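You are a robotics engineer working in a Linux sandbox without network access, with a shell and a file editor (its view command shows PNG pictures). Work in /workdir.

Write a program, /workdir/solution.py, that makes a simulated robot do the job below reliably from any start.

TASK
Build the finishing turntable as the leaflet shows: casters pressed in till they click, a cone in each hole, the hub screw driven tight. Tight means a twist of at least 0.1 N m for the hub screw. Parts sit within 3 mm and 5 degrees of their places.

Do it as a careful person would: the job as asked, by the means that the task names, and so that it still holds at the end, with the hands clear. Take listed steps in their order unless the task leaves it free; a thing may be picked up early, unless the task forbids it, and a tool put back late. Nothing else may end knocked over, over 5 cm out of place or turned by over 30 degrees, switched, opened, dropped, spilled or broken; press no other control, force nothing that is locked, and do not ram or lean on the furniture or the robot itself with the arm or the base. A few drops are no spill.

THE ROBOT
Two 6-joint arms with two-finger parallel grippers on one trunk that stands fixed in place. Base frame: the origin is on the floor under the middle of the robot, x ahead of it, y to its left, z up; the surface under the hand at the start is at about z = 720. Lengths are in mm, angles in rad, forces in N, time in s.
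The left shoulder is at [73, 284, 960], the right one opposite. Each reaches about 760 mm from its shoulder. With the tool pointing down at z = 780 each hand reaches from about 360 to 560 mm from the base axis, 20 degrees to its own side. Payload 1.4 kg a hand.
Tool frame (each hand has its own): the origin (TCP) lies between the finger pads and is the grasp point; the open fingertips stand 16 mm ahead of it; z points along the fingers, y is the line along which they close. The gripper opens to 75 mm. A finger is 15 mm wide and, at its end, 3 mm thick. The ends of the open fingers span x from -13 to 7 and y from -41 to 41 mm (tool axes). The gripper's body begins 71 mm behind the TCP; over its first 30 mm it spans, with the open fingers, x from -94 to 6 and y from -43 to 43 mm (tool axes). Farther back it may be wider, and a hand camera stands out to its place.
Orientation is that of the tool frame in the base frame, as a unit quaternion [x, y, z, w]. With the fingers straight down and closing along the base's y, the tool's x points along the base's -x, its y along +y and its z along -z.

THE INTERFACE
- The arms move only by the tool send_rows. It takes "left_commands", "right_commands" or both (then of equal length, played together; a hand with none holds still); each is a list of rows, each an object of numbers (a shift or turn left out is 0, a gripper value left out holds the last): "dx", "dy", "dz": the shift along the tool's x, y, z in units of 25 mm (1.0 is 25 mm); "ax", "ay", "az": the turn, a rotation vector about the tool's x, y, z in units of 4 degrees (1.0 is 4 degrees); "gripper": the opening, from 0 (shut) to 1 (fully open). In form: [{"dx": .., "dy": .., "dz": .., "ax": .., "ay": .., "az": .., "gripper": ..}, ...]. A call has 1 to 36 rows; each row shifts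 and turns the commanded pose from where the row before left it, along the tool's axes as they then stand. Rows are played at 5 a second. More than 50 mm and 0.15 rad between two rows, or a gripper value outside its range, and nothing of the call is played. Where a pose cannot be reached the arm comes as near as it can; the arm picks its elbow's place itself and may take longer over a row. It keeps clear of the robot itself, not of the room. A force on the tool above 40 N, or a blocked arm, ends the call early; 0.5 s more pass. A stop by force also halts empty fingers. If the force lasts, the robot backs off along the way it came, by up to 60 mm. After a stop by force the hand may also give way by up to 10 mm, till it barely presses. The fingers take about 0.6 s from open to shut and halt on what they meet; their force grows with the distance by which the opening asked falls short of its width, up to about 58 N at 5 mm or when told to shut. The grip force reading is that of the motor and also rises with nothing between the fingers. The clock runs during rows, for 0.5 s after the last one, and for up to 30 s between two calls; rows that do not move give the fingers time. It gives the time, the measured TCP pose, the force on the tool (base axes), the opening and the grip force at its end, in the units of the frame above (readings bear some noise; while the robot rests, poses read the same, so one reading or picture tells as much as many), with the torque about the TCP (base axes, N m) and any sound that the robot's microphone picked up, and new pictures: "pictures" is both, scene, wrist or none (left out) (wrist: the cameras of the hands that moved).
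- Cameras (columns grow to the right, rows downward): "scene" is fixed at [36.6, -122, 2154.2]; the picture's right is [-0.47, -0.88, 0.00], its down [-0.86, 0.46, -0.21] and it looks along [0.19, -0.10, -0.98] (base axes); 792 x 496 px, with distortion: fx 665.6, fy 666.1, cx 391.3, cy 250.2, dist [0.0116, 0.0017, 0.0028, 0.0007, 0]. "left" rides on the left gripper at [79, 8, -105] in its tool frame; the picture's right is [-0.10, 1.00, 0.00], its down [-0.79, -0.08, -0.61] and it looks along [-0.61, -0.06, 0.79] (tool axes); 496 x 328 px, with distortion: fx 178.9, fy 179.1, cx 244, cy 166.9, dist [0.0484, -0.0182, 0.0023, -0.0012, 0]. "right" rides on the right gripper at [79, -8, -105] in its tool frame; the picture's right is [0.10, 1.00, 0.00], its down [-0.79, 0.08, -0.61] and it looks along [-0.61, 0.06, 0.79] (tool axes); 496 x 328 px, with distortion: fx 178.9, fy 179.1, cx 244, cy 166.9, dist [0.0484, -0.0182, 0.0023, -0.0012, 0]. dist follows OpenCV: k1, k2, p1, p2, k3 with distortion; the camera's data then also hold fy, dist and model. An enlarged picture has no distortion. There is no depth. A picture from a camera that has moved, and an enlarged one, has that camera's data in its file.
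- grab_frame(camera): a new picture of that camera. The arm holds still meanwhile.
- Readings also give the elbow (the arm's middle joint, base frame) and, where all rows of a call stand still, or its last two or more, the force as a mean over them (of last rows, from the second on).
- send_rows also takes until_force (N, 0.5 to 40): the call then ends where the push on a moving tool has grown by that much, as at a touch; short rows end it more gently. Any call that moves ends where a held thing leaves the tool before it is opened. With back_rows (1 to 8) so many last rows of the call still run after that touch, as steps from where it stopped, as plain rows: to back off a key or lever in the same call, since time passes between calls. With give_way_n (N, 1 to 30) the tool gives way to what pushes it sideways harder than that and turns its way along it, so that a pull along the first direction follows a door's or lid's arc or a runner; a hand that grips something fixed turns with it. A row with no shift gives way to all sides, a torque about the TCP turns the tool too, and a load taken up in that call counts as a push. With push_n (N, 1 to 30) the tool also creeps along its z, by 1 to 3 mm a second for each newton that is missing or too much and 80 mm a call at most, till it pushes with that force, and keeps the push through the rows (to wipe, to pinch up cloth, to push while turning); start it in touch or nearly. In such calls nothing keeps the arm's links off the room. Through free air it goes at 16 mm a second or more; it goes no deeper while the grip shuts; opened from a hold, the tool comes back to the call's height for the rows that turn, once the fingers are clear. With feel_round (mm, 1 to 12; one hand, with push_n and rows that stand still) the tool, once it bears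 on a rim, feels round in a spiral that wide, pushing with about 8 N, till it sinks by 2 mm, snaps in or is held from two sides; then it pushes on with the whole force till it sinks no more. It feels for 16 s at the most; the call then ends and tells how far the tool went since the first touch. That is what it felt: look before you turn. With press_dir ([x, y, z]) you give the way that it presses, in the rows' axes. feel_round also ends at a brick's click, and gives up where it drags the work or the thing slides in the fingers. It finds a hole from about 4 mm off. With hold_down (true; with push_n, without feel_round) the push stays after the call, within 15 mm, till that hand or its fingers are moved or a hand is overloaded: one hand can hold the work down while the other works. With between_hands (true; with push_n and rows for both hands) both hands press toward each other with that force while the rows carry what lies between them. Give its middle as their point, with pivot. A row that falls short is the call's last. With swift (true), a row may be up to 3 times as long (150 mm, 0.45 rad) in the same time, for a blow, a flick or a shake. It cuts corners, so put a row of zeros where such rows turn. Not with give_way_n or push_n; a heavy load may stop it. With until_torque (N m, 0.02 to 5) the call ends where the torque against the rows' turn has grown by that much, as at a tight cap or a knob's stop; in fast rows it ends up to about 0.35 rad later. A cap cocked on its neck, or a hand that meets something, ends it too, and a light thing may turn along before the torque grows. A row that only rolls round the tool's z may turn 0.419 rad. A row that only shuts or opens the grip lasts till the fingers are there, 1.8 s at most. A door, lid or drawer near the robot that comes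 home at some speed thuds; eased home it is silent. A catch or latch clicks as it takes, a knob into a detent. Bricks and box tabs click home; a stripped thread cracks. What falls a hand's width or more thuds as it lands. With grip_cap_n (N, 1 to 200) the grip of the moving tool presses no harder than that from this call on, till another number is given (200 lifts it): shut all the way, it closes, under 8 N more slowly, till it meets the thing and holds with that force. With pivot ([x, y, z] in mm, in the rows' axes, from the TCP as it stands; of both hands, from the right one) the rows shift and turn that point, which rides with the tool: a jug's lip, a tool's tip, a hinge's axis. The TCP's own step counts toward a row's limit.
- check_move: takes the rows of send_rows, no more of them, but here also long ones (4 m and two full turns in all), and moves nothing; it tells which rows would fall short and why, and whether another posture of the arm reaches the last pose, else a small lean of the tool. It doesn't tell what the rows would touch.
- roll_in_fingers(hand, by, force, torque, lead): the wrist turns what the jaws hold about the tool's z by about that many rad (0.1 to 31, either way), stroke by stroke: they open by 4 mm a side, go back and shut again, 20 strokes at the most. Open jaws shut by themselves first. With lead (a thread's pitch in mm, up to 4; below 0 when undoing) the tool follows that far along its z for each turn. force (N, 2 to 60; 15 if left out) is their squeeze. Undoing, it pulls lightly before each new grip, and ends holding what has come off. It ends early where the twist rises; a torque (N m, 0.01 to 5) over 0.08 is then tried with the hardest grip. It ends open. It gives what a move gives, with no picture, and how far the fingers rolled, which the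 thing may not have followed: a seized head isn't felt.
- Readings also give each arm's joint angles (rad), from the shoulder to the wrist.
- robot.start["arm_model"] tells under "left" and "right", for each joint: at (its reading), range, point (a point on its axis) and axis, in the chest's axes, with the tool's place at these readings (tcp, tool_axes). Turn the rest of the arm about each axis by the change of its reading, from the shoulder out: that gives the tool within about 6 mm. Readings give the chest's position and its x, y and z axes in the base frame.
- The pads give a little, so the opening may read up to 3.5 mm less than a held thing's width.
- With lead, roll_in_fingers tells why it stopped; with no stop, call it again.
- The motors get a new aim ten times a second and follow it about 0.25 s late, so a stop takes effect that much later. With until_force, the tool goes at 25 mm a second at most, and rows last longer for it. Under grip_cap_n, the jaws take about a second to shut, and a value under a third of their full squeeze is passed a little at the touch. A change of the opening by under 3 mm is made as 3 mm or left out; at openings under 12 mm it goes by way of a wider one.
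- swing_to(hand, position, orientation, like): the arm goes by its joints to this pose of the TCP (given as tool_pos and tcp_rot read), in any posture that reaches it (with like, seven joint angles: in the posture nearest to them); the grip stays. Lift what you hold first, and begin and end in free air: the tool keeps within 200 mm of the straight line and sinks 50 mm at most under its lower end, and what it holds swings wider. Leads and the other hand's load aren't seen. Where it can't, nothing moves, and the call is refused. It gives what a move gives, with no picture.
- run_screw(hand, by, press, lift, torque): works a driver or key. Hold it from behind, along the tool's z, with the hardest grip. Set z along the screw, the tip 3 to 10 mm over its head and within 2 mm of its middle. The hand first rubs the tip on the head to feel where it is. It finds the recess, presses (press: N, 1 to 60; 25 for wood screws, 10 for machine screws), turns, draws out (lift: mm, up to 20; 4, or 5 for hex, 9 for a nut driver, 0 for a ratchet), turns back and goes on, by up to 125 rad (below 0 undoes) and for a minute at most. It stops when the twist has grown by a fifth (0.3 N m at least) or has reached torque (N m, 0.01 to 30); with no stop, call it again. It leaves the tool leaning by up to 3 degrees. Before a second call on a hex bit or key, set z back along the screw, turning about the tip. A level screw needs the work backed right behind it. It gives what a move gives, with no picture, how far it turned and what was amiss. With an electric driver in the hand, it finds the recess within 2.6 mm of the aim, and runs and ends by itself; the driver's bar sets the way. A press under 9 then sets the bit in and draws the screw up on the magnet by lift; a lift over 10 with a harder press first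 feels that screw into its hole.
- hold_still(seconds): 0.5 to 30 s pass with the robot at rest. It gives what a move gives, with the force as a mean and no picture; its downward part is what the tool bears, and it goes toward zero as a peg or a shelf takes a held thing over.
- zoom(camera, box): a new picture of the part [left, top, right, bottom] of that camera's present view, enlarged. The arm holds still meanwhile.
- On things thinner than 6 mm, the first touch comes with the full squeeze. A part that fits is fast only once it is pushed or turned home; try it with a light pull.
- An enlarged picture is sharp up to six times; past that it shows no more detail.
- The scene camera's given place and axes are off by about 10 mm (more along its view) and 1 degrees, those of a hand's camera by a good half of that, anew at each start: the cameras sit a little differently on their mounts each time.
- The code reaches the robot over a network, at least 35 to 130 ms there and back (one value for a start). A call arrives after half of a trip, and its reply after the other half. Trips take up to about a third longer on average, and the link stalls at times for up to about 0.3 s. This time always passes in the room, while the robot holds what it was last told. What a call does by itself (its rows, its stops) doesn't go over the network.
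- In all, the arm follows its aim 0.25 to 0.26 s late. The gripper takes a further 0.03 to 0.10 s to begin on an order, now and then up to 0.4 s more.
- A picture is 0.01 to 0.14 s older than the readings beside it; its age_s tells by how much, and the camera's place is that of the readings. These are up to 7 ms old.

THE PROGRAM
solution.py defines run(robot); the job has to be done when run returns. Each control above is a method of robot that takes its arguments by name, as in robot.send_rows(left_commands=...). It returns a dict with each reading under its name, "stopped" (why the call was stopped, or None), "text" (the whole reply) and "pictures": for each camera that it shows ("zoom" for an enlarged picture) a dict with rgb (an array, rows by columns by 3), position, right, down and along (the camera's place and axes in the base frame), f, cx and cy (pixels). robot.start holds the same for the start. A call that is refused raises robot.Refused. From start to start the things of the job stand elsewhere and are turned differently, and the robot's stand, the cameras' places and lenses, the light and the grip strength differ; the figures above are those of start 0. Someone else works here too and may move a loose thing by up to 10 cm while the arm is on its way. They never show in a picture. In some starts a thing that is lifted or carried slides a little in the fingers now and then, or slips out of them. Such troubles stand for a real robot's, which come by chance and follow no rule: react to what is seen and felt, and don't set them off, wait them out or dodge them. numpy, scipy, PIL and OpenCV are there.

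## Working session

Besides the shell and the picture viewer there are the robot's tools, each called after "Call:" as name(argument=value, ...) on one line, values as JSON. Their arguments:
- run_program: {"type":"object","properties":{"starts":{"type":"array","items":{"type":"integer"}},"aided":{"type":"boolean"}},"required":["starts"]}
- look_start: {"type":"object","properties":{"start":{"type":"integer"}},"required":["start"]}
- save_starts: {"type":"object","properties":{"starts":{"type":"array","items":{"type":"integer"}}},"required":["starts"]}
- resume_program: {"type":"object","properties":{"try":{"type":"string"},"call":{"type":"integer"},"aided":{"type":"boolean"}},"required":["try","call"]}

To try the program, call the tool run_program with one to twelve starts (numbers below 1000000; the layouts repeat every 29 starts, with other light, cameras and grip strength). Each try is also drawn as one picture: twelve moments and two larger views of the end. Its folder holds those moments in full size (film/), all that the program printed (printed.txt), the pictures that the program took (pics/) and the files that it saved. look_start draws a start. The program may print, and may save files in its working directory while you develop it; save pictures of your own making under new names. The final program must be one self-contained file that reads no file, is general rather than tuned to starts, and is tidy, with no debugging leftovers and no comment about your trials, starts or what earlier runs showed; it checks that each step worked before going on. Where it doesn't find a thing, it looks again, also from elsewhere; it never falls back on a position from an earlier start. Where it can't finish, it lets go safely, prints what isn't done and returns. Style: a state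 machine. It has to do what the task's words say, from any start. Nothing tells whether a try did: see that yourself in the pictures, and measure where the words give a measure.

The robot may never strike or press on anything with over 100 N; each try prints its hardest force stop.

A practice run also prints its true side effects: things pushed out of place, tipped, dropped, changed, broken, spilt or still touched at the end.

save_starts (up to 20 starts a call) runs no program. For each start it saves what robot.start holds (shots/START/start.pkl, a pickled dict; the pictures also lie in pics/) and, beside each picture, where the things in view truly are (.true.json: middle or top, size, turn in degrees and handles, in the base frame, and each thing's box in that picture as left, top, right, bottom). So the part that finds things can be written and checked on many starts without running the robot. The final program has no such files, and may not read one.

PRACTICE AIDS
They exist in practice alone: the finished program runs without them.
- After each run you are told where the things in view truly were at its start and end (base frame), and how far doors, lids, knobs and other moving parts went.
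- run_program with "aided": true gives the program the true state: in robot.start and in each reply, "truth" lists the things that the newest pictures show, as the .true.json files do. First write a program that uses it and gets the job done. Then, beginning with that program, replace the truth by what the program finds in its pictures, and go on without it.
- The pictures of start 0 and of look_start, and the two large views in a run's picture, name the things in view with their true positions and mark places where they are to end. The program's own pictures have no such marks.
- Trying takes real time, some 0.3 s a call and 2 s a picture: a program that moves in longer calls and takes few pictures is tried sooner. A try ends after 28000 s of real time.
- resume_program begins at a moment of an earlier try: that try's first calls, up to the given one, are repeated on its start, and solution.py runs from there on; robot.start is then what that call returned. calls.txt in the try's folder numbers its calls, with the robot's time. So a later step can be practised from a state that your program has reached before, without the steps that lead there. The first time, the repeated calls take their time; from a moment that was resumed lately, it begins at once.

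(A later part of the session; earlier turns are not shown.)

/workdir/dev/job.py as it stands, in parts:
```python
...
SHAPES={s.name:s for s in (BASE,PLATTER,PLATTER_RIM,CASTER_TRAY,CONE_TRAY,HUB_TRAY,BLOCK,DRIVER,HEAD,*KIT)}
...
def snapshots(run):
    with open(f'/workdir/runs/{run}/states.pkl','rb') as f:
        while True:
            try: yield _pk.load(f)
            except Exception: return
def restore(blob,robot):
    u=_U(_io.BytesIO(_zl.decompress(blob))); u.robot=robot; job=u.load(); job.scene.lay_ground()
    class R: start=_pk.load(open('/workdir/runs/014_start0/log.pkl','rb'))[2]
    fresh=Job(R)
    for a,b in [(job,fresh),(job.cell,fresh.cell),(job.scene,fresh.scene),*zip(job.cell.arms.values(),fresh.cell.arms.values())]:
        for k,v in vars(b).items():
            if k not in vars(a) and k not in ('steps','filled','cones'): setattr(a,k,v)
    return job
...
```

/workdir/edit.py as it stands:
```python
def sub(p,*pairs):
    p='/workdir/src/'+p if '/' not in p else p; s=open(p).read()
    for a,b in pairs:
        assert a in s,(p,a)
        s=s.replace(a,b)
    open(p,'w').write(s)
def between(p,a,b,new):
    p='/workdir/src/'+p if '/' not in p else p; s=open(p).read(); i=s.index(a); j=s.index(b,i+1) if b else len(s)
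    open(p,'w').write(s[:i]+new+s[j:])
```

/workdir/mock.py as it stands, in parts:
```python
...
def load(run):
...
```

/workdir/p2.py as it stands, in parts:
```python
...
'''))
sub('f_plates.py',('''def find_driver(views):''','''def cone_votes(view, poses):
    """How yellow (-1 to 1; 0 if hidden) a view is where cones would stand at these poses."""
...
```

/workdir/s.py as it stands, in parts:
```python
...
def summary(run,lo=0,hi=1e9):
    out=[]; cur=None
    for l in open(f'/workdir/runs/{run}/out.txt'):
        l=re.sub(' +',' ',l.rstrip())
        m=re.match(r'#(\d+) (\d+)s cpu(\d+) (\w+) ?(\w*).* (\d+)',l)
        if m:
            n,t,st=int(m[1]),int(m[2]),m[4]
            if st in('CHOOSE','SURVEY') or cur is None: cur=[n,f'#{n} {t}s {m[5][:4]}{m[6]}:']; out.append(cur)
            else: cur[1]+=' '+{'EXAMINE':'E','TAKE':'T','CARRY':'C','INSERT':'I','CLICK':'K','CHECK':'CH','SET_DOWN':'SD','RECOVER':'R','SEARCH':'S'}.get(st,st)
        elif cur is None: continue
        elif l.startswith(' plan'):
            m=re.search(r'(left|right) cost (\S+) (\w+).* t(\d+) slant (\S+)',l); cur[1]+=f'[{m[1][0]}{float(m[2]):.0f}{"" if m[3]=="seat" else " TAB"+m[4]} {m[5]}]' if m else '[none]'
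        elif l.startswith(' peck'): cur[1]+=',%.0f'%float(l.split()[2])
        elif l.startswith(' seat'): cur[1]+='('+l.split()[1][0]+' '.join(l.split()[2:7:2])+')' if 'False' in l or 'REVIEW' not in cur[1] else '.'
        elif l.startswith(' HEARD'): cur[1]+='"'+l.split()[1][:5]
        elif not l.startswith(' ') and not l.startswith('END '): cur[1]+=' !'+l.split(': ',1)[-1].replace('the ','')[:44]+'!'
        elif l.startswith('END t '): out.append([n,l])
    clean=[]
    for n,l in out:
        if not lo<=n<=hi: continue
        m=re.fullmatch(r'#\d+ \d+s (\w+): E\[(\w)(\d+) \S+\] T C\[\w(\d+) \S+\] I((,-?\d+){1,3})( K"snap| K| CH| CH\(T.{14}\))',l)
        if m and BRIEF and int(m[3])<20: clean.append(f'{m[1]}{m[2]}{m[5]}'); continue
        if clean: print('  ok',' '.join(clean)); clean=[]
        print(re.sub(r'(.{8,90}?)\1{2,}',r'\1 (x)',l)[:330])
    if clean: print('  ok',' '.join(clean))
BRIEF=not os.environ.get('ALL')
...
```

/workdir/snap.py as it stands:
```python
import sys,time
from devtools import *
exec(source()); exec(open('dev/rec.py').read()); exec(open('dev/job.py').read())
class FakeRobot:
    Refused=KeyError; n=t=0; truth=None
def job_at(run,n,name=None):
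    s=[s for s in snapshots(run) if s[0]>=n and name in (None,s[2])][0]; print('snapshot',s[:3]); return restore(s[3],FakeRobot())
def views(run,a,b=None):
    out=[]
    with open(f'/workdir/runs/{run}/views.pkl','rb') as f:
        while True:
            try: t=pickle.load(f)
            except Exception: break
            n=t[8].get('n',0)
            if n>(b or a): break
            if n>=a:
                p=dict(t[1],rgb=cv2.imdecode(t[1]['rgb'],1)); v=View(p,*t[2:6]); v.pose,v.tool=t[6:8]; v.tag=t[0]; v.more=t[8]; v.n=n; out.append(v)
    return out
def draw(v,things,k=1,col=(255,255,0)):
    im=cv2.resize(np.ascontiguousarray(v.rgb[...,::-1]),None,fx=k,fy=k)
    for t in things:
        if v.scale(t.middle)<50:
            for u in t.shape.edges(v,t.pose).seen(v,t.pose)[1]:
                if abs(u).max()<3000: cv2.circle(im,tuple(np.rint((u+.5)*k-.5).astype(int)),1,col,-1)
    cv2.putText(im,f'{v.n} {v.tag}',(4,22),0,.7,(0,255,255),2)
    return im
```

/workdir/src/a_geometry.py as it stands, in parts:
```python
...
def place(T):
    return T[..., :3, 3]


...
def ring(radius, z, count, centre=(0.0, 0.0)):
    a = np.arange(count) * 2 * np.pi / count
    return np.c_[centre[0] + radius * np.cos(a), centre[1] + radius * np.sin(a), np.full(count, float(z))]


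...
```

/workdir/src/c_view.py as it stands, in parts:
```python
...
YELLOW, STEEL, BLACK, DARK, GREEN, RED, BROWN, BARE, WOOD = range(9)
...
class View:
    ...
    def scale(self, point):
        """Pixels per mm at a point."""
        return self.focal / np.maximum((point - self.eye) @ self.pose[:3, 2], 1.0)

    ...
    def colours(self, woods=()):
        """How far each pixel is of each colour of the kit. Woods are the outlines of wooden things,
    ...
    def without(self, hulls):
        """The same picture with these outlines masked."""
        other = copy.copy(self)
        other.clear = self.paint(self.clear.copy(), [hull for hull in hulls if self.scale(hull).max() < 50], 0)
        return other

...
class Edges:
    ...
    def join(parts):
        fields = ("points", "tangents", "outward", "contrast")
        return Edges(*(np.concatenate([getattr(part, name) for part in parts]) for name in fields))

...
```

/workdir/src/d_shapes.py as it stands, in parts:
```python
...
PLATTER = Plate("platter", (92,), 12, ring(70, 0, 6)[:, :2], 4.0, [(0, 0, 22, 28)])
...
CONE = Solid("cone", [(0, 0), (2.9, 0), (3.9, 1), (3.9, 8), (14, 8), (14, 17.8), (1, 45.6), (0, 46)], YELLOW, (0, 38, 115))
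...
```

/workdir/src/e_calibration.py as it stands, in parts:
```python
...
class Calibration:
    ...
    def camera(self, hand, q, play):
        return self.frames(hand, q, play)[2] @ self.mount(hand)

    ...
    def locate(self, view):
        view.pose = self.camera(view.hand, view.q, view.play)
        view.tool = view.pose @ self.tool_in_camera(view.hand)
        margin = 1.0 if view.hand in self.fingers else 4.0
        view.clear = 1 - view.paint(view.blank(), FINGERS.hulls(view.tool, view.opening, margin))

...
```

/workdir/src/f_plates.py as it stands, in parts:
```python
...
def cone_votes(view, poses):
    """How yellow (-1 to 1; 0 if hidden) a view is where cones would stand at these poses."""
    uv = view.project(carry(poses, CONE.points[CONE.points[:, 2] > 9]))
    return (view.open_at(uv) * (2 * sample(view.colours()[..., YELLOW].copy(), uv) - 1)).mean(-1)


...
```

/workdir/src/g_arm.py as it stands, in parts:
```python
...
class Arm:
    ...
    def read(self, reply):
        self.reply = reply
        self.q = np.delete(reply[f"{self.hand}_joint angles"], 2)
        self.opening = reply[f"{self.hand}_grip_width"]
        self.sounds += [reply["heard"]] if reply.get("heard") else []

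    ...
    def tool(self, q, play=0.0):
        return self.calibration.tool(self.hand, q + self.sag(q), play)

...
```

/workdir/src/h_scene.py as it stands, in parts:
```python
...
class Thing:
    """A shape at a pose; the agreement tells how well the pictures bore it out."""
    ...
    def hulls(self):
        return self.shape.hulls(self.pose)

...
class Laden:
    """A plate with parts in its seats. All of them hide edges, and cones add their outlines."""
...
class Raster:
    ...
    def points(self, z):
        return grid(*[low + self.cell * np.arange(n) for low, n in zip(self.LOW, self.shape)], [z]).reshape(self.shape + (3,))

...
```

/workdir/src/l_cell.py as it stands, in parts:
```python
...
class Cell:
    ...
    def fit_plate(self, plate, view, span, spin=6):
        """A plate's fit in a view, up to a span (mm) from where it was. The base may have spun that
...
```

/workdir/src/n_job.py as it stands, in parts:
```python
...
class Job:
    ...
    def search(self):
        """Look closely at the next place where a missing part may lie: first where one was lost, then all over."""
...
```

```bash
cd /workdir && python - <<'EOF'
s=open('s.py').read()
s=s.replace("        if clean: print('  ok',' '.join(clean)); clean=[]\n        print(re","        m=re.fullmatch(r'#\\d+ \\d+s (\\w+): (S|E S|E|S !no camera.*R)',l)\n        if m and BRIEF: clean.append(m[2][:3].replace(' ','')); continue\n        if clean: print('  ok',' '.join(clean)); clean=[]\n        l=re.sub(r'\\(F[\\d. ]+ 0\\.[012]\\d\\)','o',l)\n        print(re")
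s=s.replace("[:330]","[:260]")
open('s.py','w').write(s)
EOF
grep -h "seat" runs/030_start25/out.txt | grep -v "plan\|didn" | sed -n 2,14p | cut -c1-120; grep -h "stopped in" runs/030*/out.txt | cut -c1-260 | head -4; grep -A14 "^#5[89][0-9] .*CHECK\|^#6[012][0-9] .*REVIEW" runs/030_start25/out.txt | grep plate | head
```

```text
    seat False 0.6 mm 0.8 deg 0.65 (0.1 -0.1) (492 -215 782) T(491 -217 782)t0
    seat False 1.1 mm 6.7 deg 0.13 (-1.0 -1.0) (438 -169 782) T(491 -217 782)t0
    seat False 3.6 mm 2.0 deg 0.03 (-1.0 -1.0) (372 -193 782) T(491 -217 782)t0
    seat False 2.0 mm 3.1 deg 0.08 (-1.0 -1.0) (360 -262 782) T(248 -245 743)t0
    seat False 1.0 mm 1.0 deg 0.09 (-1.0 -1.0) (413 -307 782) T(502 -343 739)t64
    seat False 1.6 mm 2.4 deg 0.12 (-1.0 -0.8) (479 -283 782) T(491 -217 782)t0
    seat False 0.4 mm 1.7 deg 0.63 (0.1 -0.1) (491 -214 782) T(490 -218 782)t0
    seat False 3.9 mm 0.1 deg 0.17 (-1.0 -1.0) (438 -168 782) T(490 -218 782)t0
    seat False 2.2 mm 1.6 deg 0.09 (-1.0 -1.0) (372 -191 782) T(490 -218 782)t0
    seat False 4.1 mm 0.9 deg 0.16 (-1.0 -1.0) (359 -260 782) T(248 -245 743)t0
    seat False 4.2 mm 0.7 deg 0.17 (-1.0 -1.0) (412 -305 782) T(477 -286 782)t0
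    seat False 0.2 mm 1.6 deg 0.67 (0.1 -0.2) (478 -282 782) T(477 -286 782)t0
    seat False 0.9 mm 3.9 deg 0.58 (0.2 0.1) (491 -213 782) T(490 -217 782)t0
CARRY: the right arm was stopped: stopped in row 7 (right hand): the held thing left the tool; the commanded pose is now the measured one
TAKE: the right arm was stopped: stopped in row 8 (right hand): the arm was blocked; the commanded pose is now the measured one
EXAMINE: the right arm was stopped: stopped in row 6 (right hand): the force on the tool passed its limit at 40 N (the readings are from after the stop); the commanded pose is now the measured one
TAKE: the right arm was stopped: stopped in row 8 (right hand): the arm was blocked; the commanded pose is now the measured one
    plate platter 0.59 sight 0.98 (-0.3 0.2 -1.5 0.2) #618
    plate platter 0.31 sight 0.98 (-1.7 -0.3 2.4 0.1) #620
    plate platter 0.71 sight 1.00 (0.7 0.4 -0.3 0.0) #624
    plate platter 0.65 sight 0.98 (-0.2 -0.2 1.0 -0.1) #628
    plate platter 0.75 sight 0.98 (0.2 0.0 -0.6 0.0) #630
```

```bash
cd /workdir && cat > t33.py <<'EOF'
exec(open('snap.py').read())
ims=[]
for spec in sys.argv[1:]:
    run,a=spec.split(':'); run='030_start'+run; v=views(run,int(a),int(a)+12)[0]; m=v.colours()
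    ims+=[cv2.resize(draw(v,[]),(496,328)),cv2.resize((np.dstack([m[...,YELLOW],m[...,BARE],m[...,STEEL]])*255).astype(np.uint8),(496,328))]
cv2.imwrite('view/a.png',np.vstack([np.hstack(ims[i:i+4]) for i in range(0,len(ims),4)]))
EOF
grep "REVIEW" runs/030_start25/out.txt | head -12 | tr '\n' ';'; python t33.py 25:575 25:612 11:690 10:782 7:885 13:1150
```

```text
#430 705s cpu87 REVIEW cone 7;#467 768s cpu93 REVIEW cone 6;#507 835s cpu98 REVIEW cone 5;#543 899s cpu104 REVIEW cone 4;#574 951s cpu109 REVIEW cone 3;#616 1024s cpu115 REVIEW washer 2;REVIEW: the platter had moved;#626 1045s cpu116 REVIEW washer 2;
```

View /workdir/view/a.png

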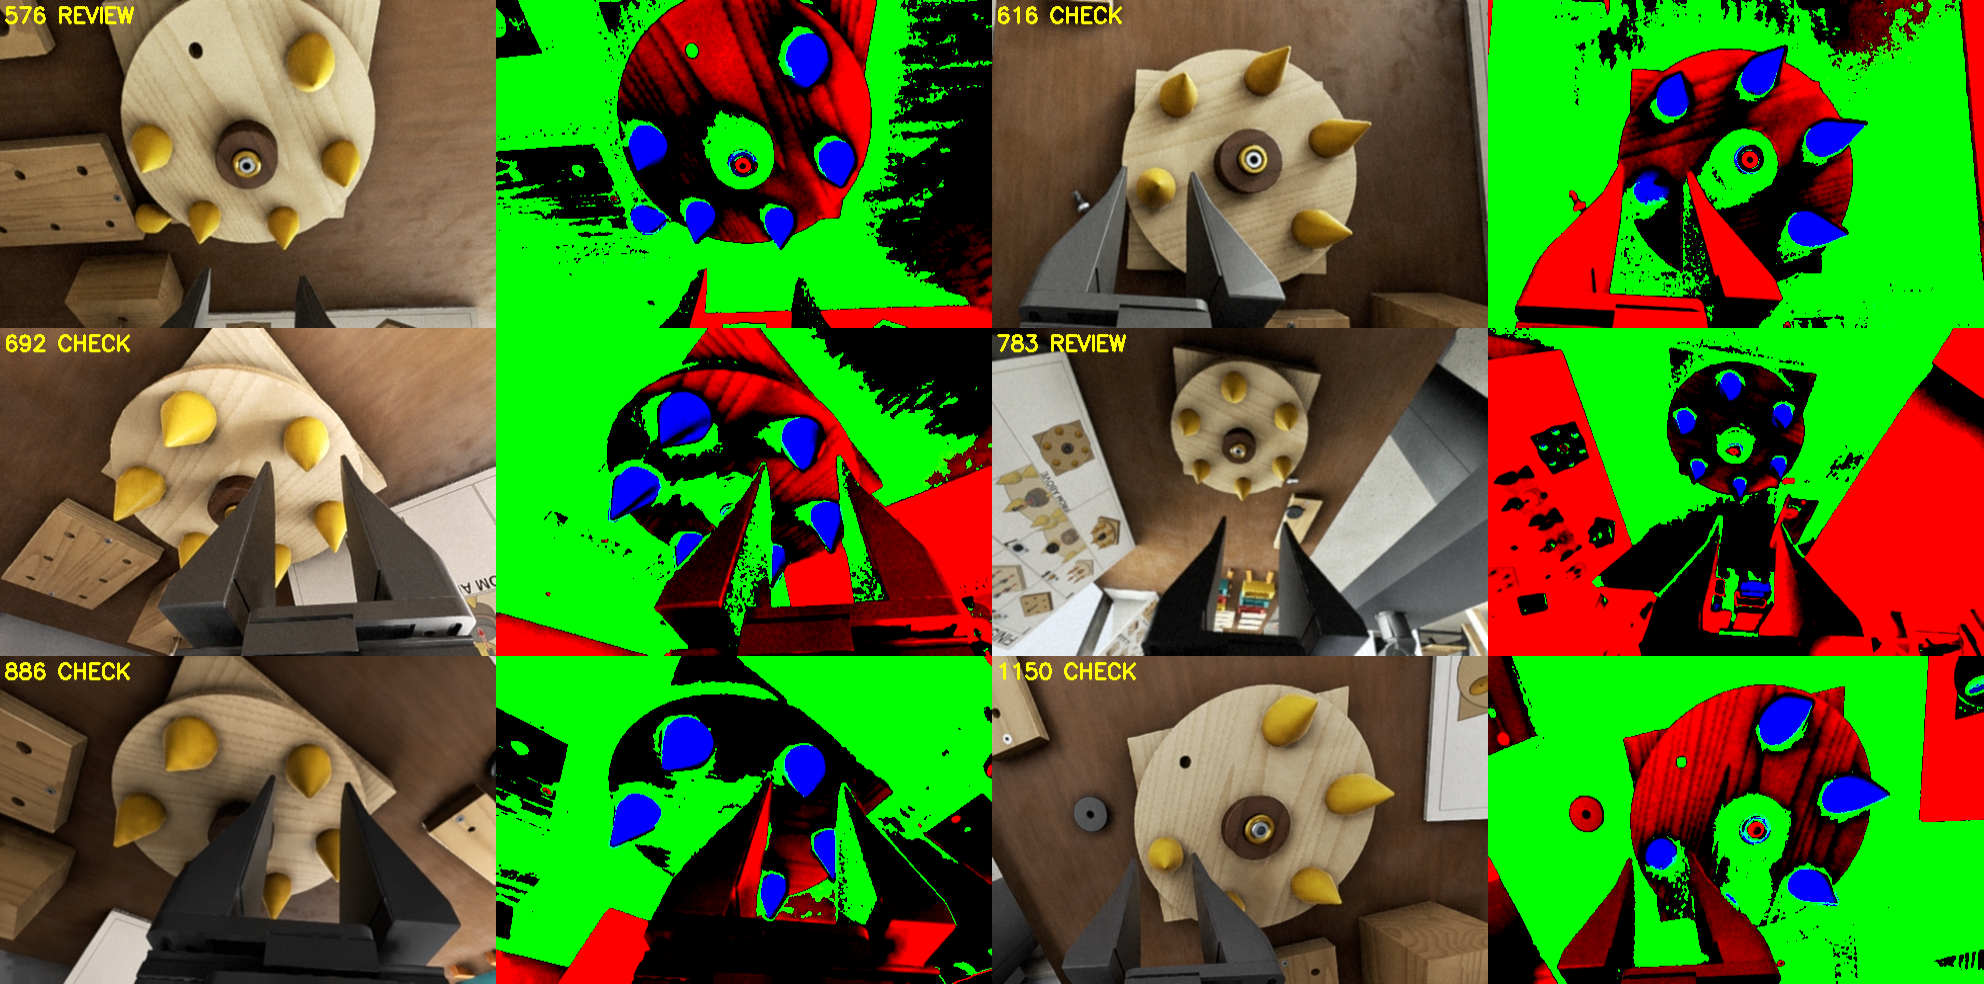

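```bash
cd /workdir && python - <<'EOF'
from edit import *
sub('f_plates.py',("CONE.points[CONE.points[:, 2] > 9]","np.r_[ring(9, 15, 8), ring(6, 24, 6), ring(2, 33, 3)]"))
EOF
cat > t34.py <<'EOF'
exec(open('snap.py').read())
# re-fit the platter in the wide views of a stretch, and show the poorest
out=[]
for spec in sys.argv[1:]:
    run,a,b=spec.split(':'); run='030_start'+run; S=list(snapshots(run)); last=None; sup=[]
    for v in views(run,int(a),int(b)):
        if v.tag not in('INSERT','CHECK','CARRY','REVIEW','SEAT_BIT'): continue
        s=[s for s in S if s[0]<v.n][-1]
        if last!=s[0]: job=restore(s[3],FakeRobot()); last=s[0]
        sc=job.scene; P=sc.fixtures[PLATTER]
        if v.scale(P.middle)*200>v.size[0]*1.2: continue
        job.cell.calibration.locate(v)
        for arm in job.cell.arms.values(): arm.held=None
        if v.more.get('held'): v=v.without(SHAPES[v.more['held'][0]].hulls(v.tool@v.more['held'][1]))
        f=job.cell.fit_plate(PLATTER,v,8); n=[x for x in sc.fitted if x.plate is PLATTER]; sup.append(f.support)
        if f.support<.55: v.tag+=' %s %.2f n%d'%(run[9:],f.support,len(n)); out.append(cv2.resize(draw(v,[type('T',(),dict(shape=Laden(PLATTER,n),pose=f.pose,middle=place(f.pose)))]),(496,328)))
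    print(run,len(sup),np.percentile(sup,[0,10,25,50]).round(2))
ims=out[::max(1,len(out)//12)][:12]; print(len(out))
while len(ims)%4: ims.append(ims[0]*0)
cv2.imwrite('view/a.png',np.vstack([np.hstack(ims[i:i+4]) for i in range(0,len(ims),4)]))
EOF
python t34.py 25:600:800 11:690:1010 10:770:930 7:885:960 0:753:800 0:987:1010 13:565:600
```

```text
030_start25 30 [0.12 0.6  0.64 0.69]
030_start11 34 [0.   0.45 0.66 0.68]
030_start10 27 [0.   0.1  0.25 0.65]
030_start7 17 [0.   0.   0.1  0.22]
030_start0 6 [0.73 0.73 0.74 0.74]
030_start0 1 [0.74 0.74 0.74 0.74]
030_start13 4 [0.73 0.73 0.74 0.75]
27
```

View /workdir/view/a.png

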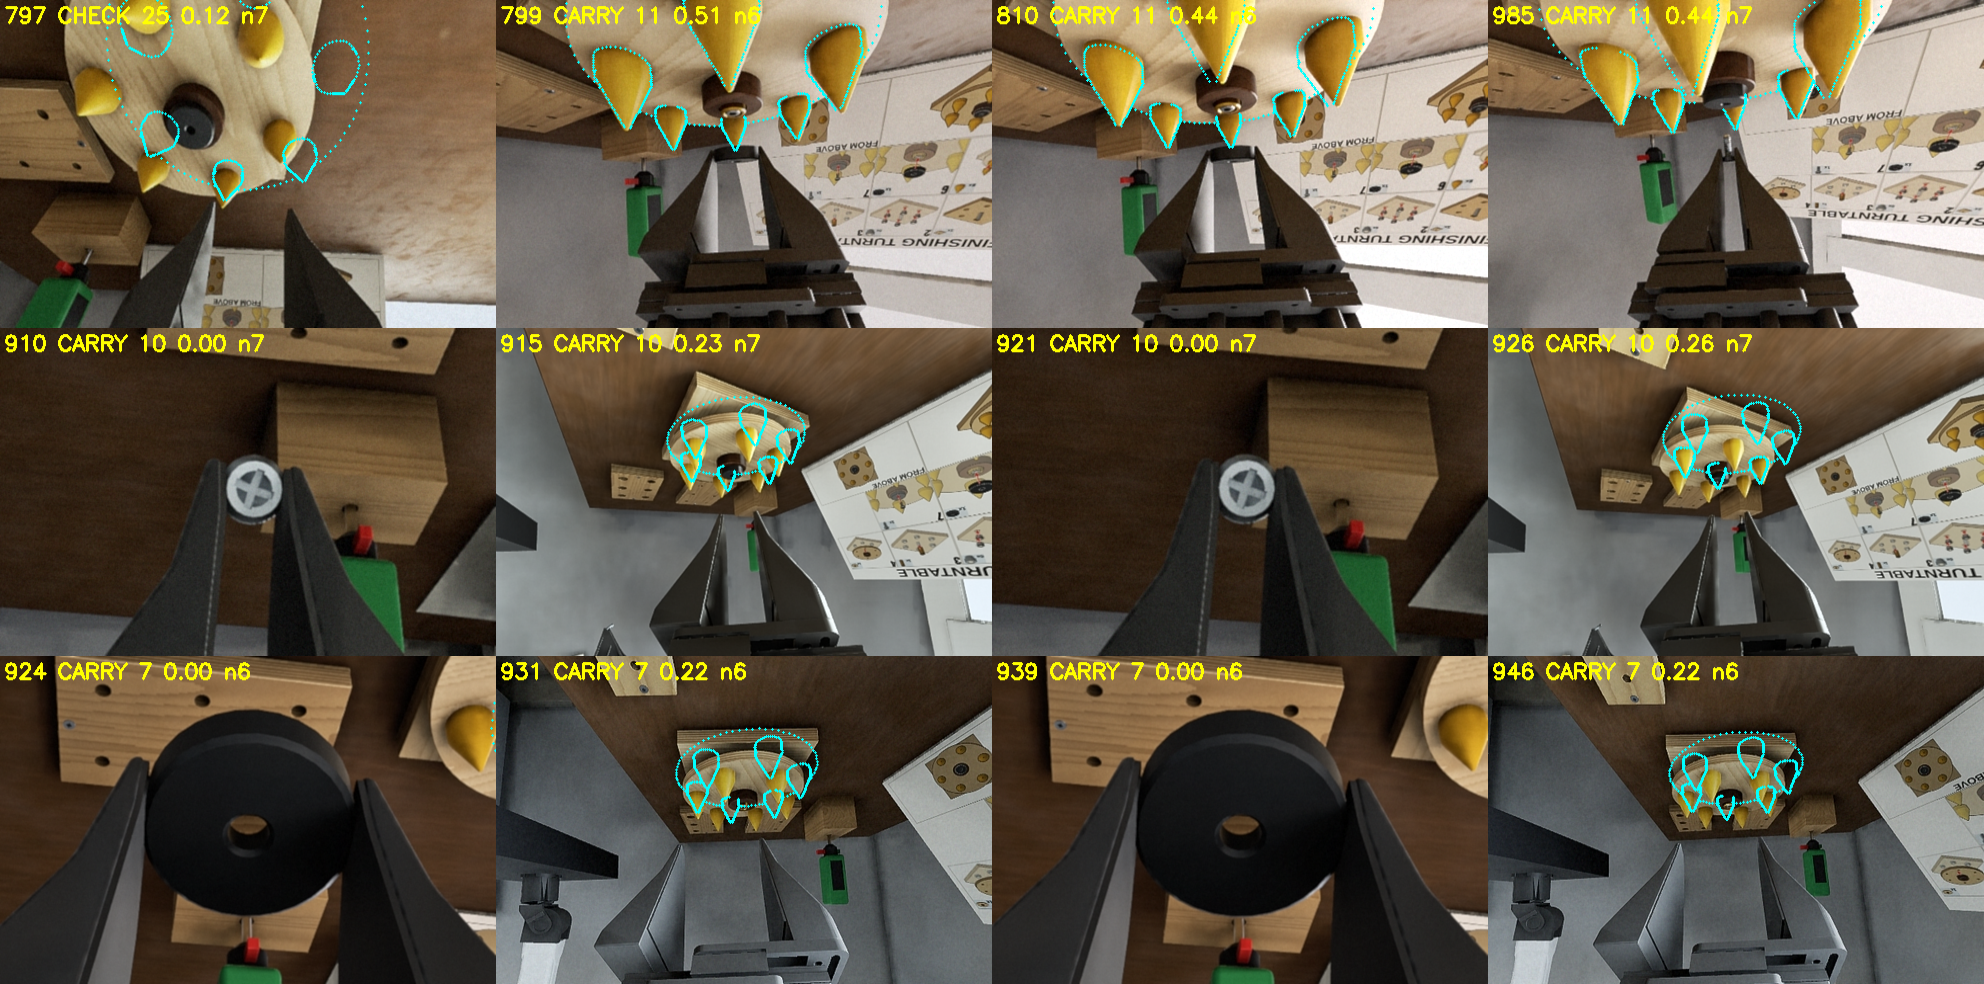

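```bash
cd /workdir && cat > l.py <<'EOF'
import sys,re
run,a,b=sys.argv[1],int(sys.argv[2]),int(sys.argv[3]); run=run if '_' in run else open('/workdir/batch').read().strip()+'_start'+run
n=0; out=''
for l in open(f'/workdir/runs/{run}/out.txt'):
    m=re.search(r'#(\d+)',l); n=int(m[1]) if m else n
    if a<=n<=b:
        l=re.sub(' +',' ',l.rstrip()).replace(' plate ',' ').replace('-0.0','0').replace('0.0 ','0 ').replace(' cpu',' c'); l=re.sub(r'sight \S+ ','',l)
        out+=('\n' if not l.startswith(' ') or out.rstrip('0123456789').rsplit(';',1)[-1].startswith(' peck') else ';')+l[:200]
print(out)
EOF
echo 030 > batch; python l.py 0 66 150; python l.py 7 172 225
```

```text
#74 152s c57 CARRY caster 16; held 0.66 (0.8 0.4 11.5) lean 32.0 0.2 h 17.1 w 20.3; plan 0s right cost 3.3 seat(366 -258 731) t0 slant 30/32 open 20.3; base 0.92 (0.1 0.2 0.5 -0.9) #77
#77 157s c57 INSERT caster 16; held 0.70 (0.9 0.4 11.5) lean 30.8 0.1 h 17.1 w 20.3; base 0.89 (-0.1 -0.4 0 -0.1) #80; steer 2 (1.2 0.7 -0.6) -> (-0.4 0.1 -0.6) tilt 0.3 J3 1.35; peck depth 1.7 #84
 held 0.61 (0.8 0.4 11.5) lean 31.1 0.1 h 17.2 w 20.3
 base 0.91 (0.1 -0.4 -0.7 0.2) #86
 touch corr (-0.2 -0.1 1.9) miss (-0.4 0)
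 base 0.91 (0 -0.1 0.8 0.1) #88
 steer 0 (0.1 0 0.2) -> (0.1 0 0.2) tilt 0.6 J3 1.34
 peck depth -0.1 #89
 held 0.57 (0.8 0.4 11.5) lean 31.9 0.2 h 16.5 w 20.3
 base 0.91 (0 0.1 -0.4 0) #91
 touch corr (-0.1 -0.1 1.3) miss (0 -0.2)
 base 0.89 (0 0.4 0 0.1) #93
 steer 0 (-0.2 0.2 -1.0) -> (-0.2 0.2 -1.0) tilt 0.6 J3 1.34
 peck depth 0 #94
 held 0.57 (0.8 0.4 11.5) lean 32.7 0.2 h 16.5 w 20.3
 base 0.91 (-0.1 -0.4 -0.7 0) #96
 touch corr (-0.1 -0.1 1.3) miss (0.3 -0.4)
 base 0.92 (0 0.2 0 -0.3) #98
 steer 2 (0.6 -0.3 -0.8) -> (0.4 -0.2 -1.3) tilt 1.4 J3 1.34
 peck depth 0.6 #101
 held 0.57 (0.8 0.4 11.5) lean 33.3 0.2 h 16.5 w 20.3
 base 0.91 (0 0.7 0 -0.2) #103
 touch corr (-0.1 -0.1 1.5) miss (-0.9 -0.4)
 base 0.91 (0 -1.0 0.6 0.2) #105
 steer 4 (-1.9 1.3 -2.0) -> (0.2 -0.4 -0.2) tilt 0.9 J3 1.34
 peck depth -1.5 #110
 held 0.58 (0.7 0.4 11.5) lean 34.2 0.3 h 16.4 w 20.3
 base 0.91 (0 0 0.6 -0.1) #112
 touch corr (0 0 0.0) miss (-0.4 0.4)
 base 0.90 (0.2 0.5 0.7 0.1) #114
 steer 4 (1.1 0.7 1.0) -> (-0.3 -0.4 0.9) tilt 1.6 J3 1.33
 peck depth -1.1 #119
 held 0.62 (0.7 0.5 11.5) lean 34.6 0.2 h 17.1 w 20.3
 base 0.91 (-0.1 -0.7 -1.4 0.3) #121
 touch corr (0 0 0.1) miss (1.4 3.1)
 base 0.91 (-0.2 0 -0.9 0.1) #123
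 steer 4 (-2.1 -4.2 -0.7) -> (-0.4 -0.2 0.1) tilt 2.6 J3 1.33
 peck depth 0.6 #128
 held 0.59 (0.7 0.5 11.5) lean 34.6 0.1 h 17.4 w 20.3
 base 0.91 (0.1 -0.4 1.5 -0.2) #130
 touch corr (0 0 0.6) miss (-1.9 -1.9)
INSERT: the caster didn't go into its seat
#131 211s c60 RECOVER caster 16
#136 217s c60 CARRY caster 16
 held 0.65 (0.9 0.4 11.6) lean 32.3 0.4 h 16.8 w 20.3
 plan 0s right cost 7.4 seat(364 -258 730) t0 slant 32/32 open 20.3
 base 0.92 (0 -0.1 0.1 -0.4) #139
#139 222s c60 INSERT caster 16
 held 0.69 (0.8 0.5 11.5) lean 31.2 0.5 h 17.0 w 20.3
 base 0.92 (0 1.3 -0.4 0.5) #142
 steer 2 (2.7 -0.1 0.2) -> (-0.4 0.3 1.2) tilt 0.7 J3 1.34
 peck depth 1.7 #146
 held 0.67 (0.8 0.5 11.5) lean 31.1 0.6 h 17.2 w 20.3
 base 0.93 (-0.1 -1.3 -0.3 -0.5) #148
 touch corr (0.1 -0.1 1.3) miss (-0.4 -0.8)
 base 0.93 (0 0.9 0.3 0.3) #150
 steer 1 (0.5 0.9 2.2) -> (-0.4 -0.3 3.0) tilt 1.0 J3 1.34

#173 300s c72 TAKE caster 14; reloc (-0.3 -1.1 -1.1); reloc (0.4 0.7 -0.1); steer 5 (0.1 0.4 -5.6) -> (1.6 -0.3 1.0) J3 1.20; grip 20.4
#185 318s c73 CARRY caster 14; held 0.71 (-2.0 0 11.0) lean -0.5 0 h 16.3 w 20.4; plan 0s right cost 0.3 seat(504 -192 730) t0 slant 0/0 open 20.4; base 0.95 (0.1 -0.3 -1.5 -0.8) #189
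#189 323s c73 INSERT caster 14; held 0.70 (-1.9 0 11.0) lean -0.8 0 h 16.1 w 20.4; base 0.94 (0.1 0.4 0.4 -0.8) #192; steer 3 (1.6 0.7 -3.9) -> (0.3 0.3 2.9) tilt 0.5 J3 0.96; peck depth 1.9 #197
 held 0.64 (-2.0 0 11.0) lean -0.9 0.1 h 16.3 w 20.4
 base 0.94 (-0.1 0.6 0.6 -0.9) #199
 touch corr (-0.6 -0.3 1.2) miss (-1.9 -1.2)
 base 0.92 (-0.1 -0.6 -0.5 1.9) #201
 steer 5 (1.3 1.1 2.2) -> (-1.7 -0.3 3.5) tilt 0.6 J3 0.96
 peck depth -0.8 #207
 held 0.70 (-1.7 0 11.0) lean -0.9 0 h 15.8 w 20.4
 base 0.91 (0 -0.8 0.2 -2.3) #209
 touch corr (0.3 0.1 -0.6) miss (2.5 1.7)
 base 0.92 (-0.1 0.6 -1.1 1.8) #211
 steer 5 (-2.3 -1.5 1.7) -> (2.1 0.9 1.3) tilt 0.7 J3 0.97
 peck depth 1.0 #217
 held 0.64 (-2.1 0.1 11.0) lean -0.7 0 h 16.5 w 20.4
 base 0.94 (0 0.6 -0.1 -1.3) #219
 touch corr (-0.8 -0.4 1.6) miss (-1.5 -0.7)
 base 0.94 (0 -1.2 -0.2 2.1) #221
 steer 5 (2.6 1.1 5.5) -> (-0.1 -0.5 -0.8) tilt 0.6 J3 0.97
```

```bash
cd /workdir && cat > t35.py <<'EOF'
import pickle,sys,re,numpy as np
np.set_printoptions(precision=1,suppress=True,linewidth=200)
def calls(run):
    n=0
    with open(f'/workdir/runs/{run}/log.pkl','rb') as f:
        pickle.load(f)
        while True:
            try: c=pickle.load(f)
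            except Exception: return
            if isinstance(c[2],dict): n+=1; c[2].pop('pictures',None); yield n,c
if __name__=='__main__':
  for spec in sys.argv[1:]:
    run,a,b,name=spec.split(':'); run=open('batch').read().strip()+'_start'+run if '_' not in run else run; a,b=int(a),int(b)
    text=open(f'runs/{run}/out.txt').read(); pecks={int(n):float(d) for d,n in re.findall(r'peck depth (\S+) #(\d+)',text) if a<=int(n)<=b}
    C=dict(calls(run)); print(run); rows=[]
    for n,d in pecks.items():
        m=next(k for k in range(n+1,n+40) if C[k][0]=='zoom'); hand=C[n][1]; hand='left' if 'left_commands' in hand else 'right'
        p=np.array(C[n][1].get('x',C[n][2][hand+'_tool_pos'])); T=[t for t in C[m][2]['truth'] if name in t['name']]
        t=min(T,key=lambda t:np.linalg.norm(np.array(t['centre'])-p)); B=[t for t in C[m][2]['truth'] if ('platter' if name in('cone','washer','screw') else 'base') in t['name']]
        print('  #%d d%.1f'%(n,d),t['centre'],'t',t['tilt'],B and (B[0]['centre'],B[0]['yaw']),'F',np.array(C[n][2][hand+'_contact_force']))
EOF
python t35.py 0:77:230:caster 2:230:400:caster 0:760:860:cone 13:570:680:cone | cut -c1-120
```

```text
030_start0
  #84 d1.7 [366.0, -252.0, 751.0] t 3 ([307.0, -278.0, 753.0], -97.0) F [-1.5 -1.   5.3]
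  #89 d-0.1 [366.0, -252.0, 751.0] t 3 ([307.0, -278.0, 753.0], -97.0) F [-1.2  0.5  3.3]
  #94 d-0.0 [366.0, -253.0, 751.0] t 3 ([307.0, -278.0, 753.0], -97.0) F [-0.4 -0.5  3.5]
  #101 d0.6 [366.0, -253.0, 751.0] t 3 ([307.0, -278.0, 753.0], -97.0) F [-2.4  0.2  3.8]
  #110 d-1.5 [365.0, -252.0, 752.0] t 4 ([307.0, -278.0, 753.0], -97.0) F [-0.7  0.1  4.3]
  #119 d-1.1 [366.0, -249.0, 753.0] t 4 ([307.0, -278.0, 753.0], -97.0) F [-0.8  0.3  4.3]
  #128 d0.6 [363.0, -254.0, 753.0] t 4 ([307.0, -278.0, 753.0], -97.0) F [-0.8  0.4  3.4]
  #146 d1.7 [365.0, -253.0, 752.0] t 3 ([307.0, -278.0, 753.0], -97.0) F [-1.9  1.1  4.2]
  #153 d5.3 [368.0, -250.0, 757.0] t 1 ([307.0, -278.0, 753.0], -97.0) F [-0.6  1.   3.7]
  #164 d-2.0 [369.0, -252.0, 753.0] t 2 ([307.0, -278.0, 753.0], -97.0) F [-2.3  0.4  4.3]
  #175 d0.5 [363.0, -254.0, 753.0] t 2 ([307.0, -278.0, 753.0], -97.0) F [0.7 1.3 4.3]
  #186 d1.6 [369.0, -252.0, 758.0] t 1 ([306.0, -278.0, 753.0], -97.0) F [0.  1.4 5.1]
  #191 d-0.4 [363.0, -258.0, 753.0] t 2 ([306.0, -278.0, 753.0], -97.0) F [-1.2  1.   3.8]
  #203 d1.2 [369.0, -252.0, 812.0] t 2 ([306.0, -278.0, 753.0], -97.0) F [0.3 0.5 4.7]
  #220 d1.4 [364.0, -254.0, 752.0] t 3 ([306.0, -278.0, 753.0], -97.0) F [-1.5  0.9  5.7]
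030_start2
  #247 d2.1 [510.0, 36.0, 751.0] t 0 ([455.0, 69.0, 753.0], -91.0) F [-2.4  1.7  4.5]
  #255 d-0.9 [511.0, 36.0, 751.0] t 0 ([455.0, 69.0, 753.0], -91.0) F [-1.9  0.5  3.3]
  #261 d0.0 [511.0, 36.0, 752.0] t 0 ([455.0, 69.0, 753.0], -91.0) F [-1.9  1.1  3.5]
  #271 d-1.0 [511.0, 35.0, 752.0] t 0 ([455.0, 69.0, 753.0], -91.0) F [-2.6  2.6  2.8]
  #277 d-0.2 [511.0, 34.0, 753.0] t 1 ([455.0, 69.0, 753.0], -91.0) F [0.  0.4 2.8]
  #287 d0.8 [509.0, 35.0, 753.0] t 0 ([455.0, 69.0, 753.0], -91.0) F [-2.9  1.3  2.7]
  #297 d0.1 [511.0, 35.0, 752.0] t 0 ([455.0, 69.0, 753.0], -91.0) F [-3.4  2.2  3.2]
  #320 d1.6 [455.0, 6.0, 752.0] t 1 ([455.0, 69.0, 753.0], -91.0) F [-1.3 -0.1  3.5]
  #329 d-0.6 [456.0, 7.0, 753.0] t 2 ([455.0, 69.0, 753.0], -91.0) F [-2.6  2.   3.3]
  #339 d1.1 [455.0, 5.0, 751.0] t 1 ([455.0, 69.0, 753.0], -91.0) F [-4.5  2.5  3.9]
  #348 d-0.9 [458.0, 8.0, 753.0] t 1 ([455.0, 69.0, 753.0], -91.0) F [-1.8  0.9  2.7]
  #358 d0.7 [458.0, 4.0, 753.0] t 1 ([455.0, 69.0, 753.0], -91.0) F [-3.1  2.9  2.7]
  #368 d-0.6 [455.0, 9.0, 753.0] t 2 ([455.0, 69.0, 753.0], -91.0) F [-4.1  3.8  3.7]
  #379 d1.0 [456.0, 6.0, 752.0] t 3 ([455.0, 69.0, 753.0], -91.0) F [-0.9 -0.1  4.4]
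  #400 d0.9 [456.0, 5.0, 752.0] t 1 ([455.0, 69.0, 753.0], -91.0) F [-1.9  1.6  2.4]
030_start0
  #783 d-0.8 [252.0, -236.0, 787.0] t 37 ([305.0, -279.0, 769.0], 91.0) F [-0.7  0.9  8.1]
  #789 d-1.2 [249.0, -240.0, 787.0] t 50 ([305.0, -279.0, 769.0], 92.0) F [-0.7  0.6  5.2]
  #799 d0.7 [245.0, -242.0, 787.0] t 51 ([305.0, -279.0, 769.0], 91.0) F [-0.8 -0.4  3.2]
  #807 d-0.7 [248.0, -239.0, 787.0] t 50 ([305.0, -279.0, 769.0], 92.0) F [0.6 0.5 6.1]
  #814 d0.6 [243.0, -245.0, 787.0] t 53 ([305.0, -280.0, 769.0], 92.0) F [-0.1 -0.4  3.5]
  #820 d-0.2 [245.0, -242.0, 786.0] t 54 ([305.0, -280.0, 769.0], 92.0) F [-0.4  0.5  4.2]
  #828 d-0.1 [247.0, -242.0, 786.0] t 54 ([306.0, -280.0, 769.0], 92.0) F [-1.6  0.8  4.5]
  #846 d-0.3 [247.0, -245.0, 786.0] t 55 ([305.0, -280.0, 769.0], 93.0) F [ 0.1 -0.3  3.7]
  #856 d0.1 [247.0, -245.0, 786.0] t 55 ([305.0, -280.0, 769.0], 93.0) F [-0.8 -0.3  1.7]
030_start13
  #592 d-0.2 [528.0, 90.0, 788.0] t 29 ([460.0, 88.0, 769.0], 60.0) F [-0.1 -0.5  5. ]
  #602 d-0.3 [529.0, 91.0, 788.0] t 29 ([460.0, 88.0, 769.0], 60.0) F [-2.  -1.3  3.5]
  #612 d-0.5 [528.0, 91.0, 788.0] t 29 ([460.0, 88.0, 769.0], 60.0) F [-2.6 -2.2  3.3]
  #622 d1.0 [530.0, 93.0, 789.0] t 29 ([461.0, 88.0, 769.0], 61.0) F [-4.4 -3.2  2.3]
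  #628 d0.9 [527.0, 91.0, 788.0] t 28 ([461.0, 88.0, 769.0], 61.0) F [-2.4 -2.3  1.9]
  #636 d-0.5 [528.0, 92.0, 788.0] t 28 ([461.0, 88.0, 769.0], 61.0) F [-3.4 -2.9  2.9]
  #646 d0.3 [528.0, 91.0, 788.0] t 28 ([461.0, 88.0, 769.0], 61.0) F [-4.6 -3.   3.1]
  #663 d0.2 [425.0, 151.0, 789.0] t 28 ([461.0, 88.0, 769.0], 61.0) F [-1.7 -2.1  3.3]
  #673 d-0.3 [425.0, 151.0, 789.0] t 27 ([461.0, 88.0, 769.0], 60.0) F [-1.6 -2.3  3.5]
  #680 d-0.6 [425.0, 151.0, 789.0] t 27 ([461.0, 88.0, 769.0], 60.0) F [-3.6 -2.8  3.2]
```

```bash
cd /workdir && python l.py 13 567 596 | cut -c1-420;  python l.py 0 728 790 | cut -c1-420; cat > w.py <<'EOF'
exec(open('snap.py').read())
# w.py START:a-b,c ... : views with the held part drawn
ims=[]; cols=int(os.environ.get('COLS',5)); W=1960//cols if cols>4 else 496
for spec in sys.argv[1:]:
    run,ns=spec.split(':'); run=run if '_' in run else open('batch').read().strip()+'_start'+run
    for part in ns.split(','):
        a,b=map(int,(part+'-'+part).split('-')[:2])
        for v in views(run,a,b):
            h=v.more.get('held'); v.tag=run[9:]+v.tag[:5]
            ims.append(cv2.resize(draw(v,[Thing(SHAPES[h[0]],v.tool@h[1])] if h else []),(W,W*328//496),interpolation=cv2.INTER_AREA))
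while len(ims)%cols: ims.append(ims[0]*0)
cv2.imwrite('view/a.png',np.vstack([np.hstack(ims[i:i+cols]) for i in range(0,len(ims),cols)]))
EOF
sed -i 's/^import sys,time/import sys,time,os/' snap.py; python w.py 13:567-594 0:753-785
```

```text
#569 954s c94 TAKE cone 6; reloc (0.4 1.9 0.1); reloc (-2.4 1.8 -2.6); steer 2 (-1.0 1.0 -5.5) -> (-0.4 -0.4 -0.1) J3 2.71; grip 28.1
#579 973s c95 CARRY cone 6; held 0.19 (-1.3 0.6 11.8) lean -33.2 0.2 h 13.3 w 28.1; plan 0s right cost 6.5 seat(543 89 759) t0 slant 34/33 open 28.1; platter 0.79 (0.3 -0.1 1.0 0.1) #583
#583 981s c95 INSERT cone 6; held 0.23 (-1.3 0.8 11.8) lean -33.0 0.4 h 13.1 w 28.1; platter 0.76 (0.2 0.2 -0.8 -0.1) #586; steer 5 (1.4 0.9 -5.6) -> (0.8 1.0 0.0) tilt 0.3 J3 0.84; peck depth -0.2 #592
 held 0.23 (-1.2 0.8 11.8) lean -33.1 0.6 h 13.0 w 28.1
 platter 0.73 (0 0.2 0.4 -0.3) #594
 touch corr (0.7 0.7 -0.5) miss (-0.3 -0.6)
 platter 0.73 (-0.1 1.2 -1.0 0.6) #596
 steer 5 (0.4 0.9 5.9) -> (0 0.5 -0.3) tilt 0.4 J3 0.84

#728 1075s c106 CHOOSE cone 4
#728 1075s c106 EXAMINE cone 4; found 0s cone(589 -535 743)t0 a1.20 T(595 -528 743)t0; cone(584 -500 731)t116 a1.18 T(590 -493 730)t115; plan 3s right cost 12.9 TABLE(431 -49 723) t40 slant 30/10 open 42.0
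#731 1081s c110 TAKE cone 4; reloc (0.8 -0.1 0); reloc (-0.3 -0.8 -0.2); steer 5 (-2.8 -1.1 -8.7) -> (-0.2 -0.5 1.4) J3 1.01; grip 26.4
#744 1102s c111 CARRY cone 4; held 0.74 (-0.9 0.3 11.5) lean -29.9 0 h 14.0 w 26.4; plan 2s right cost 15.0 TABLE(431 -49 723) t40 slant 30/10 open 26.4
#748 1120s c114 SET_DOWN cone 4
#753 1128s c114 CHOOSE cone 4
#753 1128s c114 EXAMINE cone 4; found 0s cone(427 -42 744)t0 a0.38 T(425 -31 740)t36; plan 0s right cost 1.4 seat(244 -247 759) t0 slant 15/15 open 42.0
#757 1137s c116 TAKE cone 4; reloc (1.7 -1.8 0.7); reloc (-0.3 0.8 -0.2); steer 5 (-2.1 -0.5 -5.6) -> (-0.9 -0.7 -0.1) J3 0.97; grip 26.8
#770 1155s c117 CARRY cone 4; held 0.33 (-0.2 0.5 10.9) lean 14.6 0.3 h 14.7 w 26.8; plan 0s right cost 0.8 seat(244 -247 759) t0 slant 15/15 open 26.8; platter 0.74 (0.4 0.9 0.4 -0.4) #774
#774 1162s c117 INSERT cone 4; held 0.36 (0.2 0.8 11.1) lean 15.8 0.6 h 14.4 w 26.8; platter 0.73 (-0.4 0.5 1.1 0.5) #777; steer 5 (0.8 0.8 0.1) -> (-3.1 -1.3 1.6) tilt 2.2 J3 2.28; peck depth -0.8 #783
 held 0.54 (-0.3 0.6 10.8) lean 27.7 0.4 h 7.7 w 26.6
 platter 0.77 (1.7 -1.1 -1.9 -0.2) #785
 touch corr (0.4 1.8 -4.7) miss (6.8 6.4)
 platter 0.74 (-0.1 0.2 0 0.3) #787
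 steer 0 (-0.4 -0.1 -0.1) -> (-0.4 -0.1 -0.1) tilt 0.6 J3 2.11
 peck depth -1.2 #789
 held 0.57 (-0.9 1.0 10.5) lean 28.9 0.4 h 12.7 w 26.6
```

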